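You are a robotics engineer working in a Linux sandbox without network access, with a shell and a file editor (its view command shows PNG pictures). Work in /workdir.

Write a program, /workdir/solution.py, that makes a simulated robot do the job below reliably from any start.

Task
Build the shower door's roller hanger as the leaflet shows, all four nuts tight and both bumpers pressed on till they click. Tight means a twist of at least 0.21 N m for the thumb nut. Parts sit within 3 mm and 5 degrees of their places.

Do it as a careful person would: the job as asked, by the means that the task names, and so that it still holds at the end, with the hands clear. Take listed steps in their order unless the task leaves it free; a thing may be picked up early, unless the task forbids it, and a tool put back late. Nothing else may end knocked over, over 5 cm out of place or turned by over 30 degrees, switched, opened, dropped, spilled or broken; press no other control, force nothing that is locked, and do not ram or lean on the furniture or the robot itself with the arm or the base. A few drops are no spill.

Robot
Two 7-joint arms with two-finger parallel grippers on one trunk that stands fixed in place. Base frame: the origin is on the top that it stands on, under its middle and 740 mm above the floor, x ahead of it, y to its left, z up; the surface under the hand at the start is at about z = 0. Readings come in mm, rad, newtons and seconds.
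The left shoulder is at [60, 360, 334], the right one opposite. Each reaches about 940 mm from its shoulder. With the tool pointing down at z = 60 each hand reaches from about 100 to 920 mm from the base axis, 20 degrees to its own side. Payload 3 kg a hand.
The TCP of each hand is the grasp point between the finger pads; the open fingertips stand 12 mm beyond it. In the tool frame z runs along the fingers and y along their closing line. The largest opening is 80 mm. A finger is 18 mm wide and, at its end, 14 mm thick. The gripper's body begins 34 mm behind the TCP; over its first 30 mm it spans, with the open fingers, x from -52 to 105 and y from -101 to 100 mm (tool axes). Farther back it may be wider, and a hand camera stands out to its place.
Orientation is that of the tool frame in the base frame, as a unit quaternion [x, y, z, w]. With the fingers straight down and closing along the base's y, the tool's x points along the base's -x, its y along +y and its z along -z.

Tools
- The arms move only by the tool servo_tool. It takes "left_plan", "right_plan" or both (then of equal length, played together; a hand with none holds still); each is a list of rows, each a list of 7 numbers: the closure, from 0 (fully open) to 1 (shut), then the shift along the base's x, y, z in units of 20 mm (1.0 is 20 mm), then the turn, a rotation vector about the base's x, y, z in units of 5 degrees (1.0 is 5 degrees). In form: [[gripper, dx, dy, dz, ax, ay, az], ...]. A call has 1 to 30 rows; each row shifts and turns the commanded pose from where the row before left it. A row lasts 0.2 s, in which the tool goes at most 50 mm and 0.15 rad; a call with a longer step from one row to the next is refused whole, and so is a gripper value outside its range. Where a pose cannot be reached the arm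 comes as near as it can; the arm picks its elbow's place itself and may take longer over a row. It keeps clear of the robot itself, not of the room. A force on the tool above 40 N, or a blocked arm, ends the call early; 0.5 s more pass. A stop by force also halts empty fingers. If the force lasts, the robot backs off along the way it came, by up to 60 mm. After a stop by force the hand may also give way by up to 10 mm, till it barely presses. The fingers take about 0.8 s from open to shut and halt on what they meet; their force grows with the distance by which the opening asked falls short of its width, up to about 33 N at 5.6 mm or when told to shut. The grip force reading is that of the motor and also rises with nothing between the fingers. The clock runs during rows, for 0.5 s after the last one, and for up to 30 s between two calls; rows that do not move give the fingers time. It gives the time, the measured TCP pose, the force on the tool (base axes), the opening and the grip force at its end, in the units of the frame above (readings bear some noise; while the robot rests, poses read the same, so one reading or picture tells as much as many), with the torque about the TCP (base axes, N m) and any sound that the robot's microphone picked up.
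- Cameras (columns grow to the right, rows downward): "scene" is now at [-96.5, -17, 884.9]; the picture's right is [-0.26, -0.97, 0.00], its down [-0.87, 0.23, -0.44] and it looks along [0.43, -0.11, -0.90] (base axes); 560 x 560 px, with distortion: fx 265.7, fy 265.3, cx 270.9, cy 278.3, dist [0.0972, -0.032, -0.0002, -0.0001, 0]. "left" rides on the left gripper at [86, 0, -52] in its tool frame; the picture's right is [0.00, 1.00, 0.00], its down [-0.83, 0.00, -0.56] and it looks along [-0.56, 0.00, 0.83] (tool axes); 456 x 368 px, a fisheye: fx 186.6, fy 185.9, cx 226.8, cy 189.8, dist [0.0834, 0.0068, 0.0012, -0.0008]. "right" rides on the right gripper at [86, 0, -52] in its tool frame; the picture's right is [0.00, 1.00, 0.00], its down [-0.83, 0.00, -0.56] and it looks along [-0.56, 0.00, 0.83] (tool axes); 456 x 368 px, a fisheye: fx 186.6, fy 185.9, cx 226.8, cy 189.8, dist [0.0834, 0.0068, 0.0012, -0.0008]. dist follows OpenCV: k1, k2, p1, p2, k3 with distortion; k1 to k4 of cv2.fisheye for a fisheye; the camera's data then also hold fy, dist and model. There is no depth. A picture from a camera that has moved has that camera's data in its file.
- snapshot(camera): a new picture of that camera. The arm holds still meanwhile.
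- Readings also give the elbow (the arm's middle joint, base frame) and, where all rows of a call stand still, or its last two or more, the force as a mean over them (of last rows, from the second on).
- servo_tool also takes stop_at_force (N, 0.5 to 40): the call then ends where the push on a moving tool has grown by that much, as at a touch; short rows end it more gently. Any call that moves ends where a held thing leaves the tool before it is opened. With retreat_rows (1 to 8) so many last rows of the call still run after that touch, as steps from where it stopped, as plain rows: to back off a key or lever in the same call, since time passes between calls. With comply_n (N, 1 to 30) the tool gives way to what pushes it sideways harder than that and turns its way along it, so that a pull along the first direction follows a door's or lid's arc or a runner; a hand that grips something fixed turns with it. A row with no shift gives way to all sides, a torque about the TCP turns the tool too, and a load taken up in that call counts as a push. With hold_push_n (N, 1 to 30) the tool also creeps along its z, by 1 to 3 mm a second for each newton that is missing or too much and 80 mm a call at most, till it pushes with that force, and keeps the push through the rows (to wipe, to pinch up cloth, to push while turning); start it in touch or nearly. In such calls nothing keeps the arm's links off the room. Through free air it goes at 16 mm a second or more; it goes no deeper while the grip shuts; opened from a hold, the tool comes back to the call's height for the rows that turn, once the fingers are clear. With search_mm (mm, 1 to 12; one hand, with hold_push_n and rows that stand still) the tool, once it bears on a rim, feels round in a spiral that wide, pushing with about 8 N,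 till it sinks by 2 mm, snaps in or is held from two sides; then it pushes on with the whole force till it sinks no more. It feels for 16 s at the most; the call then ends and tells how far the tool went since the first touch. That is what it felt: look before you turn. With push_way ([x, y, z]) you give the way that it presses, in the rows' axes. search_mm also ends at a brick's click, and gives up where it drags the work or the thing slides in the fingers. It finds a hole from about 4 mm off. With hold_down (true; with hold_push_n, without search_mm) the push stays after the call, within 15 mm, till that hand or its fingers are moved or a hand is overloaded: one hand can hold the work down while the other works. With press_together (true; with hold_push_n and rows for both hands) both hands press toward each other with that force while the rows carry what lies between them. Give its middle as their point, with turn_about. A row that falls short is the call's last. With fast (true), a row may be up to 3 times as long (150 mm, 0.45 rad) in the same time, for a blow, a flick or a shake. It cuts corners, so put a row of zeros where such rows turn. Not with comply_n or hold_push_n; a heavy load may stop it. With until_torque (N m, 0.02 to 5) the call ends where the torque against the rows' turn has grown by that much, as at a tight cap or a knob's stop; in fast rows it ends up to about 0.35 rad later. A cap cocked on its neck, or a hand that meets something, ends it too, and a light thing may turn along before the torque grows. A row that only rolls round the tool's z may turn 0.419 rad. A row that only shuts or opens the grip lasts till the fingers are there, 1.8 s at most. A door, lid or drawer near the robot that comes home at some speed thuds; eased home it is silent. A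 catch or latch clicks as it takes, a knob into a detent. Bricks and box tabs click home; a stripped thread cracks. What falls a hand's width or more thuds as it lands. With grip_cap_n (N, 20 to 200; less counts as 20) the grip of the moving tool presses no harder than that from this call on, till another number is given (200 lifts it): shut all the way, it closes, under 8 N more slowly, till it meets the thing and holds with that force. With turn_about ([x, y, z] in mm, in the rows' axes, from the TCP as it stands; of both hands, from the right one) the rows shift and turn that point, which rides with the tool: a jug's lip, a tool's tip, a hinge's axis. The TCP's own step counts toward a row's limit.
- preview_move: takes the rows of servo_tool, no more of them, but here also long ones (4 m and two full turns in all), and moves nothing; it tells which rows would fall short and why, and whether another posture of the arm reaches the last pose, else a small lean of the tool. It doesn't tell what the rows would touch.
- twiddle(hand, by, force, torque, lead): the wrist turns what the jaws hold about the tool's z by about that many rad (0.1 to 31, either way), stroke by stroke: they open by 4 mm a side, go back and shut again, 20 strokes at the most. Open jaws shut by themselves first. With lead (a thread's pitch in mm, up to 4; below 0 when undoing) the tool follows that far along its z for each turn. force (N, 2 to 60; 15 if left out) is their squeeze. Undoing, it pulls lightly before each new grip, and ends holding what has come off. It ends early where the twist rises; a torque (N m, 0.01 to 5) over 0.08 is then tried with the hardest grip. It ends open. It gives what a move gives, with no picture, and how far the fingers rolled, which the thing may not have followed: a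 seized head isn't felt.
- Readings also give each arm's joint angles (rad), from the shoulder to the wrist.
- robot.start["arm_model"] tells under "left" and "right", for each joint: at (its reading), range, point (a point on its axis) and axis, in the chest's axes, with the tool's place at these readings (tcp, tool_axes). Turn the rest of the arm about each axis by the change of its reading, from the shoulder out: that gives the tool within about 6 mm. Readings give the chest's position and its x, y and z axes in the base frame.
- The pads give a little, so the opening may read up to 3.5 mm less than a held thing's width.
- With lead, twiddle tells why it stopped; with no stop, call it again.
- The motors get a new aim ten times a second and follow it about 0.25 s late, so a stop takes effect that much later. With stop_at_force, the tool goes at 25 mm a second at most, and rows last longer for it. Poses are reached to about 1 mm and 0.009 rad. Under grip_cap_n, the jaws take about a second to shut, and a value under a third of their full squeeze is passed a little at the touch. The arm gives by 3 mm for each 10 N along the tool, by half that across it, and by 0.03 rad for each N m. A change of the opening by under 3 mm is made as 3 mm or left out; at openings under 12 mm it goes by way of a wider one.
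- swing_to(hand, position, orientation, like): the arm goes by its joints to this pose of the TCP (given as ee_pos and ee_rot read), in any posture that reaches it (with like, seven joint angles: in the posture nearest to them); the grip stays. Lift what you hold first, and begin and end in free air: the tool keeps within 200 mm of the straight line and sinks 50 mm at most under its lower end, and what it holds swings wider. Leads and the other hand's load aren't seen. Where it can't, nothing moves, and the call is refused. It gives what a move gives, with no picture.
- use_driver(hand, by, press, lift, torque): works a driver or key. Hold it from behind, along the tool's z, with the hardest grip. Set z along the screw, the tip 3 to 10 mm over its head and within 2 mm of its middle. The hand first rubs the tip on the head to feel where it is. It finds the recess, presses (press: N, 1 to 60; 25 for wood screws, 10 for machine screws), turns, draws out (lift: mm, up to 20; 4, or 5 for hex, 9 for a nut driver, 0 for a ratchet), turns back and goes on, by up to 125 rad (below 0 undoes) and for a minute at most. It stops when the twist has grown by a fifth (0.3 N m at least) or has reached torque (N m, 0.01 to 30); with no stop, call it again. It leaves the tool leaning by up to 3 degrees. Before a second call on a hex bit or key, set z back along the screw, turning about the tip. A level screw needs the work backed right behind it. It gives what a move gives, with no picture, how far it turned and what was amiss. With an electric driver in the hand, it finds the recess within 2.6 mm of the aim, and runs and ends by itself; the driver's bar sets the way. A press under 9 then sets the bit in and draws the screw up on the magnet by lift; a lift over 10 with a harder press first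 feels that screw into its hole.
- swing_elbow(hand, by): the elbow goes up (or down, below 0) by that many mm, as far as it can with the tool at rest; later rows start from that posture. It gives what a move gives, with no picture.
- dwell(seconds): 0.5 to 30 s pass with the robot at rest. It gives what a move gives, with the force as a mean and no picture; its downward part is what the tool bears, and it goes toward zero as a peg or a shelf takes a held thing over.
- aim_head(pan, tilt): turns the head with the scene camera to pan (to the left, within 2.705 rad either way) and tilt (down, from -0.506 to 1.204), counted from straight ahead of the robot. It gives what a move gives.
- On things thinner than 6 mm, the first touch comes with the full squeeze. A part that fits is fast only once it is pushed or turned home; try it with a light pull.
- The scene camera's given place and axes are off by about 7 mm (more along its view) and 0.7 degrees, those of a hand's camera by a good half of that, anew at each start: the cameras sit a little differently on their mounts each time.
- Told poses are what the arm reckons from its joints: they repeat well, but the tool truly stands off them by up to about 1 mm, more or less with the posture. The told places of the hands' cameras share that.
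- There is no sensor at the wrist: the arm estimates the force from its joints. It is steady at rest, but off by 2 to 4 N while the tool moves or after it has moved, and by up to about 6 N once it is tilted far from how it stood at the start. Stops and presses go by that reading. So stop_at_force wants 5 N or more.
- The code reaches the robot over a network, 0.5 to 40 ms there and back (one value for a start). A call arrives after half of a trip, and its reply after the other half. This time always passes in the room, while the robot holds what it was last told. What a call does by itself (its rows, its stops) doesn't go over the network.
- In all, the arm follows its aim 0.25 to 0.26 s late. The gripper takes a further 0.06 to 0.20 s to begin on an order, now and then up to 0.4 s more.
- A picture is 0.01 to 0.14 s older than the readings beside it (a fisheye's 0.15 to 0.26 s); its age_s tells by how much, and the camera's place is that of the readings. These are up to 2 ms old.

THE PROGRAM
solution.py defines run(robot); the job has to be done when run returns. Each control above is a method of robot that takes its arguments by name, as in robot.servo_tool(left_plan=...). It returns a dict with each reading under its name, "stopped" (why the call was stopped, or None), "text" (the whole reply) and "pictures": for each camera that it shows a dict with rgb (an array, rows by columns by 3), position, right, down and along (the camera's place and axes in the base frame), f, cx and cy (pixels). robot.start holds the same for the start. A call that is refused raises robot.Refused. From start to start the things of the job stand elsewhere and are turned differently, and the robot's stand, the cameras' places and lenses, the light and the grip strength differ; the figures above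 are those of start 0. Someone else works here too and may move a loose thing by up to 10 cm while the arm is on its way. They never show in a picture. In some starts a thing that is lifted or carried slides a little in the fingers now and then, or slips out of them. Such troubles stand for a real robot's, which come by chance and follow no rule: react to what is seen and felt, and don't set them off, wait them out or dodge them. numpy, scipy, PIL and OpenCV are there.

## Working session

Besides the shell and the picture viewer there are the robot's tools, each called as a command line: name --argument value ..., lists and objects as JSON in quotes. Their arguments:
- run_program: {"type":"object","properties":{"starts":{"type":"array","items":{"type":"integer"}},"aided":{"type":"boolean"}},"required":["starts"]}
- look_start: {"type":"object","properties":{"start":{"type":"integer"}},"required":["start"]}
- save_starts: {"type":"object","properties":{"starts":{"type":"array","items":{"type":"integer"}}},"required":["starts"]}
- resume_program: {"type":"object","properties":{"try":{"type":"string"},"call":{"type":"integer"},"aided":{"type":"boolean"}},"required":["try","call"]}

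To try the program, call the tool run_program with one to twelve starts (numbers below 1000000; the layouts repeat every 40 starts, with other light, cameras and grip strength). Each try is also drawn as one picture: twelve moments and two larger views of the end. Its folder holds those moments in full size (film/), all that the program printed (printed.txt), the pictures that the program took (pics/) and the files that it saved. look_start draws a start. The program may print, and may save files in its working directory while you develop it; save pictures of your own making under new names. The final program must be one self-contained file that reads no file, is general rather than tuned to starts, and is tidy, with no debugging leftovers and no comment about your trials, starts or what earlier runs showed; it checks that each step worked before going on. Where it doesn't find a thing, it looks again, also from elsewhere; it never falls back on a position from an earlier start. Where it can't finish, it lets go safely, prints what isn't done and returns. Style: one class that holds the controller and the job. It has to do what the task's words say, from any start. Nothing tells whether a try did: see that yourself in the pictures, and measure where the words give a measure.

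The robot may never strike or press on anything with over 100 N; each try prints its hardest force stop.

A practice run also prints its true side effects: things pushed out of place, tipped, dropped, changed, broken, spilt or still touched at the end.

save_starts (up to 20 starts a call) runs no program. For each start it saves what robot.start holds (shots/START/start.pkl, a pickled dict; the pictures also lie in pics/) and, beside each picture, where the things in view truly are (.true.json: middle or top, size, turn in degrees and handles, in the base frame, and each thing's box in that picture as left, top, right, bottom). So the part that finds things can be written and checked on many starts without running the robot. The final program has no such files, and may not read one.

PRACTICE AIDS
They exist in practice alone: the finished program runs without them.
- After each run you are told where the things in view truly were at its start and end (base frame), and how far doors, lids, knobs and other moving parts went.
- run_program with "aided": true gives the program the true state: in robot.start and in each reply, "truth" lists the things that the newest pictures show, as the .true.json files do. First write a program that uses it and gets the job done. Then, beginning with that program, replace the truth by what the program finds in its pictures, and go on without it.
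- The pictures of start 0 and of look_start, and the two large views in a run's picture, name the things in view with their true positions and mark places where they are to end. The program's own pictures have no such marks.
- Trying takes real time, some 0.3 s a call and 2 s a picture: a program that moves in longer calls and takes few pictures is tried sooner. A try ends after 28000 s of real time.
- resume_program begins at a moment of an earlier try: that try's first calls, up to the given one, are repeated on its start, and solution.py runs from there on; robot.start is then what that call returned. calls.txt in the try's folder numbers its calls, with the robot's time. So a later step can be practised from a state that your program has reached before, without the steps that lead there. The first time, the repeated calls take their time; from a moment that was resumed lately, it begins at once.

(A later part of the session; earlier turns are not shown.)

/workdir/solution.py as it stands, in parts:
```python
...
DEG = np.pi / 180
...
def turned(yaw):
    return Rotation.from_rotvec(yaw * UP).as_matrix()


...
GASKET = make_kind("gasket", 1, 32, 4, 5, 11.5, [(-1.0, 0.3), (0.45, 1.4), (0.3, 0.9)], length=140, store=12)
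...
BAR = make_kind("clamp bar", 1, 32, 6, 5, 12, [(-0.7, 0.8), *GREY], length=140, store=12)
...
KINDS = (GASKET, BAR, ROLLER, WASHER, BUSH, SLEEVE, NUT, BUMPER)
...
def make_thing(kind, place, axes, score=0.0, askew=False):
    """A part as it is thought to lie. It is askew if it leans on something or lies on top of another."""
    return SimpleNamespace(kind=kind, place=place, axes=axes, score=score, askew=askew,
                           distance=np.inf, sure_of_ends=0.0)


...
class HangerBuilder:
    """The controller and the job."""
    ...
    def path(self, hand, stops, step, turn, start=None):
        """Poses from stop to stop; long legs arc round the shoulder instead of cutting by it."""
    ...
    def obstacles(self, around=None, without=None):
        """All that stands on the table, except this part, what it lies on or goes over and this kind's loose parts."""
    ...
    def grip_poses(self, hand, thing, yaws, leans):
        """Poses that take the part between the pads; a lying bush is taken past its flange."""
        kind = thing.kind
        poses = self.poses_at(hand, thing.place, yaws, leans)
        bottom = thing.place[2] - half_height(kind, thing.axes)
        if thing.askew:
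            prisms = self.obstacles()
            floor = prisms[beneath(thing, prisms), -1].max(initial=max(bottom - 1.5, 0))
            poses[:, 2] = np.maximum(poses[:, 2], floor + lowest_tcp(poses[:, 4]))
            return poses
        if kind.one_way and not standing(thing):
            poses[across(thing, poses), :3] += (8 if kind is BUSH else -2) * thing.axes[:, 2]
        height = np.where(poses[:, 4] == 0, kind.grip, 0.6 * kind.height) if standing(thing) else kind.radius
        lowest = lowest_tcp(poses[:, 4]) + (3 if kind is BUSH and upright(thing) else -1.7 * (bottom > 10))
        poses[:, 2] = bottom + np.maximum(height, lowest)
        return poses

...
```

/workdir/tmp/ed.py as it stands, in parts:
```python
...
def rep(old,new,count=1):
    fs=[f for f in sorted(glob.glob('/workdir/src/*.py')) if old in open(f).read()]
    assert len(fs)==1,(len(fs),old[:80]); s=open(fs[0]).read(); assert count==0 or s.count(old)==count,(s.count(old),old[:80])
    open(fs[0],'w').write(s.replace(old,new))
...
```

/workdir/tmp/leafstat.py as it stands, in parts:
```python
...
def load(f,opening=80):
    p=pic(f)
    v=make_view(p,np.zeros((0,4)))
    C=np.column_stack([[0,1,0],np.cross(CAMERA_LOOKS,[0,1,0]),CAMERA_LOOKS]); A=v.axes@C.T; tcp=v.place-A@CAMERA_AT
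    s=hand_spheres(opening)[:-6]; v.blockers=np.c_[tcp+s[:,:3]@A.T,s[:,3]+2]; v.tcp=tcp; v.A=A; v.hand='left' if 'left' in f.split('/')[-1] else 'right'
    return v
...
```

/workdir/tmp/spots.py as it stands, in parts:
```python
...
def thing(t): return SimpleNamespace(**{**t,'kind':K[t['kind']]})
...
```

```bash
cd /workdir; cp tmp/z_debug_keep.py src/z_debug.py
cat > tmp/chk.py <<'E'
import sys,pickle,glob,numpy as np
sys.path.insert(0,'/workdir')
from solution import *
import solution as S
np.set_printoptions(suppress=True,precision=2,linewidth=200)
class R: start=pickle.load(open('shots/26/start.pkl','rb')); Refused=RuntimeError
b=HangerBuilder(R)
for k in (37,40,46):
    p=pickle.load(open(glob.glob(f'runs/039_start26/v{k+2:03d}_*')[0],'rb'))
    b.plate,b.leaflet,b.stands=p['plate'],p['leaflet'],p['stands']
    K={x.name:x for x in KINDS}
    b.things=[SimpleNamespace(**{**t,'kind':K[t['kind']]}) for t in p['things']]
    print([(t.kind.name,t.place,t.askew) for t in b.things if t.kind.length])
    g=make_thing(GASKET,np.array([276,75.2,7.16]),turned(-112*DEG),0.5,True)
    bar=make_thing(BAR,np.array([280,80,3.]),turned(60*DEG))
    for extra in ([],[bar]):
        b.things=[t for t in b.things if not t.kind.length]+[g]+extra
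        print('  bar known' if extra else '  bar unknown',b.grip_poses('left',g,np.array([-112*DEG]),[0.0])[:,2])
E
./mk.sh final; python3 tmp/chk.py
python3 - <<'E'
import sys; sys.path.insert(0,'tmp')
from ed import *
rep('''        if thing.askew:
            prisms = self.obstacles()
''','''        if thing.askew:
            prisms = self.obstacles(without=kind)
''')
E
./mk.sh final; python3 tmp/chk.py; python3 tmp/unused.py; awk 'length>120' solution.py; diff tmp/final_038.py solution.py
```

```text
1936 solution.py
[('gasket', array([275.53,  73.93,   2.  ]), False)]
  bar unknown [22.36]
  bar known [22.36]
[('gasket', array([273.47,  76.9 ,  14.  ]), False)]
  bar unknown [22.36]
  bar known [22.36]
[('clamp bar', array([279.72,  79.84,   3.  ]), False)]
  bar unknown [22.36]
  bar known [22.36]
1936 solution.py
[('gasket', array([275.53,  73.93,   2.  ]), False)]
  bar unknown [16.86]
  bar known [19.2]
[('gasket', array([273.47,  76.9 ,  14.  ]), False)]
  bar unknown [16.86]
  bar known [19.2]
[('clamp bar', array([279.72,  79.84,   3.  ]), False)]
  bar unknown [16.86]
  bar known [19.2]
unused def run
unused def __init__
attrs never read set()
1066c1066,1067
<         """Finds the lower edge of the pale leaflet beyond the plate, and keeps the best of all sightings."""
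---
>         """Finds the lower edge of the pale leaflet beyond the plate, and keeps the best of all sightings.
>         A pale edge far from a good sighting is something else."""
1073c1074,1075
<         if trust * score > self.leaflet_score and (score > 0.6 or self.leaflet is None):
---
>         plausible = self.leaflet_score < 0.42 or np.linalg.norm((leaflet - self.leaflet)[:2]) < 120
>         if self.leaflet is None or plausible and score > 0.6 and trust * score > self.leaflet_score:
1313c1315,1316
<         """Looks for a lost part from three sides of this place, since it may have come to lie askew."""
---
>         """Looks for a lost part from three sides of this place, since it may have come to lie askew.
>         A known part that it has come to lie on stays on the list."""
1314a1318
>         others = [thing for thing in self.things if thing.kind is not kind]
1330a1335
>             self.things += [thing for thing in others if beneath(found, prism_of(thing)[None])[0]]
1355c1360
<             prisms = self.obstacles()
---
>             prisms = self.obstacles(without=kind)
1519a1525
>         most = max(widest(thing), kind.width) + 2
1521c1527,1530
<         if not least < self.opening(hand) < max(widest(thing), kind.width) + 2:
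---
>         for _ in range(3):
>             if thing.askew and self.opening(hand) >= most:
>                 self.regrip_higher(hand)
>         if not least < self.opening(hand) < most:
1529a1539,1544
> 
>     def regrip_higher(self, hand):
>         """Frees the fingers of whatever lies under the part."""
>         self.grip(hand, self.opening(hand) + 10)
>         self.move(hand, shifted(self.pose(hand), 1.3 * UP), still=1)
>         self.grip(hand, 0)
```

```bash
cd /workdir; python3 tmp/replay203.py runs/038_start203 3 | tail -3; cp solution.py tmp/final_040.py; rm -rf tmp/src_040; cp -r src tmp/src_040
```

```text
37 [508.    64.    -0.05] 0.5841446
42 [508.    64.    -0.05] 0.5841446
47 [508.    64.    -0.05] 0.5841446
```

run_program --starts '[283,266,285,291,296,298]'

```text
start 283: the program ran to its end; ended at 1602 s after 1066 calls; force stops 0; side effects: none; picture: runs/040_start283/film.png
truly, at the start (base frame, mm): gasket strip middle [344.0, -148.0, 14.0], turned -118.0 degrees; clamp bar middle [406.0, -180.0, 15.0], turned -118.0 degrees; axle bush middle [382.0, 274.0, 10.0], turned 143.0 degrees; door roller middle [75.0, 85.0, 8.0], turned 134.0 degrees; thick washer middle [264.0, 388.0, 21.0], turned -58.0 degrees; pane sleeve middle [413.0, 498.0, 5.0], turned -76.0 degrees; axle bush middle [170.0, 136.0, 10.0], turned -73.0 degrees; door roller middle [317.0, 573.0, 8.0], turned 54.0 degrees; thick washer middle [295.0, 337.0, 21.0], turned -58.0 degrees; thumb nut middle [254.0, -90.0, 6.0], turned -7.0 degrees; thumb nut middle [156.0, 29.0, 6.0], turned -71.0 degrees; end bumper middle [449.0, -77.0, 9.0], turned -94.0 degrees; thumb nut middle [261.0, -242.0, 6.0], turned 71.0 degrees; thumb nut middle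 [396.0, 50.0, 6.0], turned -119.0 degrees; end bumper middle [120.0, -68.0, 9.0], turned -96.0 degrees; leaflet middle [611.0, 44.0, 133.0], turned -94.0 degrees
truly, at the end (base frame, mm): gasket strip middle [249.0, 101.0, 10.0], turned -91.0 degrees; clamp bar middle [248.0, 101.0, 25.0], turned -92.0 degrees; door roller middle [305.0, 30.0, 19.0], turned 13.0 degrees; thick washer middle [305.0, 29.0, 30.0], turned -106.0 degrees; door roller middle [308.0, 170.0, 19.0], turned 66.0 degrees; thumb nut middle [305.0, 29.0, 39.0], turned 103.0 degrees; thumb nut middle [249.0, 146.0, 34.0], turned -74.0 degrees; end bumper middle [245.0, -2.0, 19.0], turned 107.0 degrees; thumb nut middle [247.0, 56.0, 34.0], turned 48.0 degrees; thumb nut middle [309.0, 169.0, 39.0], turned 122.0 degrees; end bumper middle [251.0, 204.0, 19.0], turned 27.0 degrees
Trouble: the bush slipped out of the fingers.
Trouble: the roller slipped out of the fingers.
Trouble: the nut slipped out of the fingers.
Trouble: the nut slipped out of the fingers.
The roller hanger is built.

start 266: the program ran to its end; ended at 1336 s after 907 calls; force stops 0; side effects: none; picture: runs/040_start266/film.png
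truly, at the start (base frame, mm): gasket strip middle [401.0, -556.0, 14.0], turned -80.0 degrees; clamp bar middle [470.0, -544.0, 15.0], turned -80.0 degrees; axle bush middle [365.0, 43.0, 10.0], turned -20.0 degrees; door roller middle [184.0, 18.0, 8.0], turned 48.0 degrees; thick washer middle [352.0, -22.0, 21.0], turned -56.0 degrees; pane sleeve middle [89.0, -231.0, 5.0], turned 63.0 degrees; axle bush middle [424.0, 54.0, 10.0], turned 152.0 degrees; door roller middle [561.0, 28.0, 8.0], turned 99.0 degrees; thick washer middle [386.0, -71.0, 21.0], turned -56.0 degrees; pane sleeve middle [254.0, -14.0, 5.0], turned 45.0 degrees; thumb nut middle [461.0, -229.0, 6.0], turned 125.0 degrees; thumb nut middle [141.0, -469.0, 6.0], turned 87.0 degrees; end bumper middle [342.0, -401.0, 9.0], turned 10.0 degrees; thumb nut middle [176.0, -294.0, 6.0], turned 165.0 degrees; thumb nut middle [284.0, -550.0, 6.0], turned -98.0 degrees; end bumper middle [198.0, -544.0, 9.0], turned 18.0 degrees
truly, at the end (base frame, mm): gasket strip middle [295.0, -248.0, 10.0], turned -91.0 degrees; clamp bar middle [295.0, -249.0, 25.0], turned -91.0 degrees; door roller middle [354.0, -319.0, 19.0], turned 17.0 degrees; thick washer middle [353.0, -319.0, 30.0], turned -118.0 degrees; door roller middle [356.0, -179.0, 19.0], turned 67.0 degrees; thumb nut middle [356.0, -179.0, 39.0], turned 111.0 degrees; thumb nut middle [295.0, -293.0, 34.0], turned 111.0 degrees; end bumper middle [294.0, -351.0, 19.0], turned 179.0 degrees; thumb nut middle [297.0, -203.0, 34.0], turned 157.0 degrees; thumb nut middle [353.0, -319.0, 39.0], turned 17.0 degrees; end bumper middle [298.0, -145.0, 19.0], turned 145.0 degrees
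The roller hanger is built.

start 285: the program ran to its end; ended at 1499 s after 955 calls; force stops 0; side effects: none; picture: runs/040_start285/film.png
truly, at the start (base frame, mm): gasket strip middle [361.0, -254.0, 14.0], turned -70.0 degrees; clamp bar middle [427.0, -230.0, 15.0], turned -70.0 degrees; axle bush middle [184.0, -172.0, 10.0], turned 124.0 degrees; door roller middle [490.0, -44.0, 8.0], turned -15.0 degrees; thick washer middle [421.0, 256.0, 21.0], turned -74.0 degrees; axle bush middle [463.0, 142.0, 10.0], turned 91.0 degrees; door roller middle [365.0, 399.0, 8.0], turned 23.0 degrees; thick washer middle [437.0, 198.0, 21.0], turned -74.0 degrees; pane sleeve middle [453.0, 50.0, 5.0], turned -143.0 degrees; thumb nut middle [157.0, -286.0, 6.0], turned -55.0 degrees; thumb nut middle [200.0, -7.0, 6.0], turned -80.0 degrees; end bumper middle [503.0, -108.0, 9.0], turned -130.0 degrees; thumb nut middle [264.0, -341.0, 6.0], turned -47.0 degrees; thumb nut middle [145.0, -221.0, 6.0], turned -85.0 degrees; end bumper middle [372.0, -356.0, 9.0], turned 124.0 degrees; leaflet middle [669.0, 5.0, 133.0], turned -91.0 degrees
truly, at the end (base frame, mm): gasket strip middle [294.0, -1.0, 10.0], turned -91.0 degrees; clamp bar middle [294.0, -1.0, 25.0], turned -91.0 degrees; door roller middle [354.0, 68.0, 19.0], turned -16.0 degrees; thick washer middle [351.0, -72.0, 30.0], turned -76.0 degrees; door roller middle [351.0, -71.0, 19.0], turned 44.0 degrees; thick washer middle [355.0, 68.0, 30.0], turned -1.0 degrees; thumb nut middle [293.0, -46.0, 34.0], turned 80.0 degrees; thumb nut middle [295.0, 44.0, 34.0], turned -83.0 degrees; end bumper middle [292.0, -104.0, 19.0], turned 148.0 degrees; thumb nut middle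 [351.0, -72.0, 39.0], turned -180.0 degrees; thumb nut middle [355.0, 68.0, 39.0], turned -68.0 degrees; end bumper middle [297.0, 102.0, 19.0], turned -9.0 degrees
Trouble: the roller slipped out of the fingers.
Trouble: the clamp bar slipped out of the fingers.
Trouble: the clamp bar has tipped between the fingers.
The roller hanger is built.

start 291: the program ran to its end; ended at 1130 s after 774 calls; force stops 0; side effects: none; picture: runs/040_start291/film.png
truly, at the start (base frame, mm): gasket strip middle [369.0, -289.0, 14.0], turned -82.0 degrees; clamp bar middle [438.0, -279.0, 15.0], turned -82.0 degrees; axle bush middle [106.0, -21.0, 10.0], turned 59.0 degrees; door roller middle [341.0, 247.0, 8.0], turned -22.0 degrees; thick washer middle [437.0, 260.0, 21.0], turned -85.0 degrees; pane sleeve middle [296.0, 160.0, 5.0], turned 160.0 degrees; axle bush middle [255.0, 268.0, 10.0], turned -176.0 degrees; door roller middle [168.0, 203.0, 8.0], turned 103.0 degrees; thick washer middle [442.0, 200.0, 21.0], turned -85.0 degrees; pane sleeve middle [520.0, 342.0, 5.0], turned 57.0 degrees; thumb nut middle [236.0, -377.0, 6.0], turned 20.0 degrees; thumb nut middle [504.0, -180.0, 6.0], turned -77.0 degrees; end bumper middle [312.0, -310.0, 9.0], turned -100.0 degrees; thumb nut middle [499.0, -338.0, 6.0], turned 175.0 degrees; thumb nut middle [36.0, -212.0, 6.0], turned 3.0 degrees; end bumper middle [293.0, -371.0, 9.0], turned 156.0 degrees
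truly, at the end (base frame, mm): gasket strip middle [296.0, -51.0, 10.0], turned -90.0 degrees; clamp bar middle [296.0, -50.0, 25.0], turned -90.0 degrees; door roller middle [356.0, 20.0, 19.0], turned 39.0 degrees; thick washer middle [356.0, 20.0, 30.0], turned -40.0 degrees; door roller middle [356.0, -120.0, 19.0], turned 103.0 degrees; thick washer middle [355.0, -120.0, 30.0], turned -86.0 degrees; thumb nut middle [296.0, -5.0, 34.0], turned -97.0 degrees; thumb nut middle [355.0, -120.0, 39.0], turned -72.0 degrees; end bumper middle [296.0, -153.0, 19.0], turned 151.0 degrees; thumb nut middle [355.0, 20.0, 39.0], turned 162.0 degrees; thumb nut middle [296.0, -95.0, 34.0], turned 16.0 degrees; end bumper middle [297.0, 53.0, 19.0], turned -44.0 degrees
The roller hanger is built.

start 296: the program ran to its end; ended at 1205 s after 821 calls; force stops 0; side effects: none; picture: runs/040_start296/film.png
truly, at the start (base frame, mm): gasket strip middle [337.0, -352.0, 14.0], turned -95.0 degrees; clamp bar middle [407.0, -359.0, 15.0], turned -95.0 degrees; axle bush middle [237.0, 297.0, 10.0], turned 137.0 degrees; door roller middle [271.0, 131.0, 8.0], turned -172.0 degrees; thick washer middle [551.0, 143.0, 21.0], turned -89.0 degrees; pane sleeve middle [137.0, 38.0, 5.0], turned 2.0 degrees; axle bush middle [272.0, 231.0, 10.0], turned -28.0 degrees; door roller middle [444.0, 226.0, 8.0], turned -11.0 degrees; thick washer middle [552.0, 83.0, 21.0], turned -89.0 degrees; pane sleeve middle [364.0, 378.0, 5.0], turned 61.0 degrees; thumb nut middle [376.0, -217.0, 6.0], turned 138.0 degrees; thumb nut middle [405.0, -487.0, 6.0], turned 15.0 degrees; end bumper middle [255.0, -396.0, 9.0], turned 69.0 degrees; thumb nut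 middle [182.0, -302.0, 6.0], turned -33.0 degrees; thumb nut middle [475.0, -227.0, 6.0], turned 28.0 degrees; end bumper middle [483.0, -357.0, 9.0], turned 138.0 degrees
truly, at the end (base frame, mm): gasket strip middle [293.0, -50.0, 10.0], turned -92.0 degrees; clamp bar middle [294.0, -50.0, 25.0], turned 87.0 degrees; door roller middle [355.0, 18.0, 19.0], turned -129.0 degrees; thick washer middle [355.0, 18.0, 30.0], turned -47.0 degrees; door roller middle [350.0, -122.0, 19.0], turned -11.0 degrees; thick washer middle [349.0, -122.0, 30.0], turned -91.0 degrees; thumb nut middle [349.0, -122.0, 39.0], turned 39.0 degrees; thumb nut middle [295.0, -5.0, 34.0], turned -78.0 degrees; end bumper middle [289.0, -153.0, 19.0], turned 135.0 degrees; thumb nut middle [291.0, -95.0, 34.0], turned -110.0 degrees; thumb nut middle [355.0, 18.0, 39.0], turned 4.0 degrees; end bumper middle [298.0, 53.0, 19.0], turned -48.0 degrees
Trouble: the fingers do not get down round the nut.
The roller hanger is built.

start 298: the program ran to its end; ended at 1199 s after 817 calls; force stops 0; side effects: none; picture: runs/040_start298/film.png
truly, at the start (base frame, mm): gasket strip middle [336.0, -285.0, 14.0], turned -123.0 degrees; clamp bar middle [395.0, -323.0, 15.0], turned -123.0 degrees; axle bush middle [393.0, 442.0, 10.0], turned 85.0 degrees; door roller middle [176.0, 43.0, 8.0], turned 161.0 degrees; thick washer middle [418.0, 233.0, 21.0], turned -68.0 degrees; pane sleeve middle [510.0, 128.0, 5.0], turned 60.0 degrees; axle bush middle [241.0, 354.0, 10.0], turned -24.0 degrees; door roller middle [335.0, 273.0, 8.0], turned -125.0 degrees; thick washer middle [440.0, 177.0, 21.0], turned -68.0 degrees; pane sleeve middle [245.0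, 209.0, 5.0], turned -100.0 degrees; thumb nut middle [515.0, -121.0, 6.0], turned -105.0 degrees; thumb nut middle [251.0, 114.0, 6.0], turned 144.0 degrees; end bumper middle [154.0, -169.0, 9.0], turned 178.0 degrees; thumb nut middle [184.0, -341.0, 6.0], turned -109.0 degrees; thumb nut middle [221.0, -110.0, 6.0], turned 84.0 degrees; end bumper middle [115.0, -109.0, 9.0], turned -103.0 degrees
truly, at the end (base frame, mm): gasket strip middle [296.0, -51.0, 10.0], turned -91.0 degrees; clamp bar middle [296.0, -50.0, 25.0], turned -90.0 degrees; door roller middle [354.0, -120.0, 19.0], turned 160.0 degrees; thick washer middle [354.0, -121.0, 30.0], turned -53.0 degrees; door roller middle [355.0, 20.0, 19.0], turned -49.0 degrees; thick washer middle [354.0, 20.0, 30.0], turned 6.0 degrees; thumb nut middle [354.0, -120.0, 39.0], turned -113.0 degrees; thumb nut middle [354.0, 20.0, 39.0], turned -156.0 degrees; end bumper middle [296.0, 53.0, 19.0], turned 44.0 degrees; thumb nut middle [295.0, -95.0, 34.0], turned 179.0 degrees; thumb nut middle [295.0, -5.0, 34.0], turned -64.0 degrees; end bumper middle [294.0, -153.0, 19.0], turned -164.0 degrees
Trouble: the bush slipped out of the fingers.
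Trouble: the washer slipped out of the fingers.
The roller hanger is built.
```

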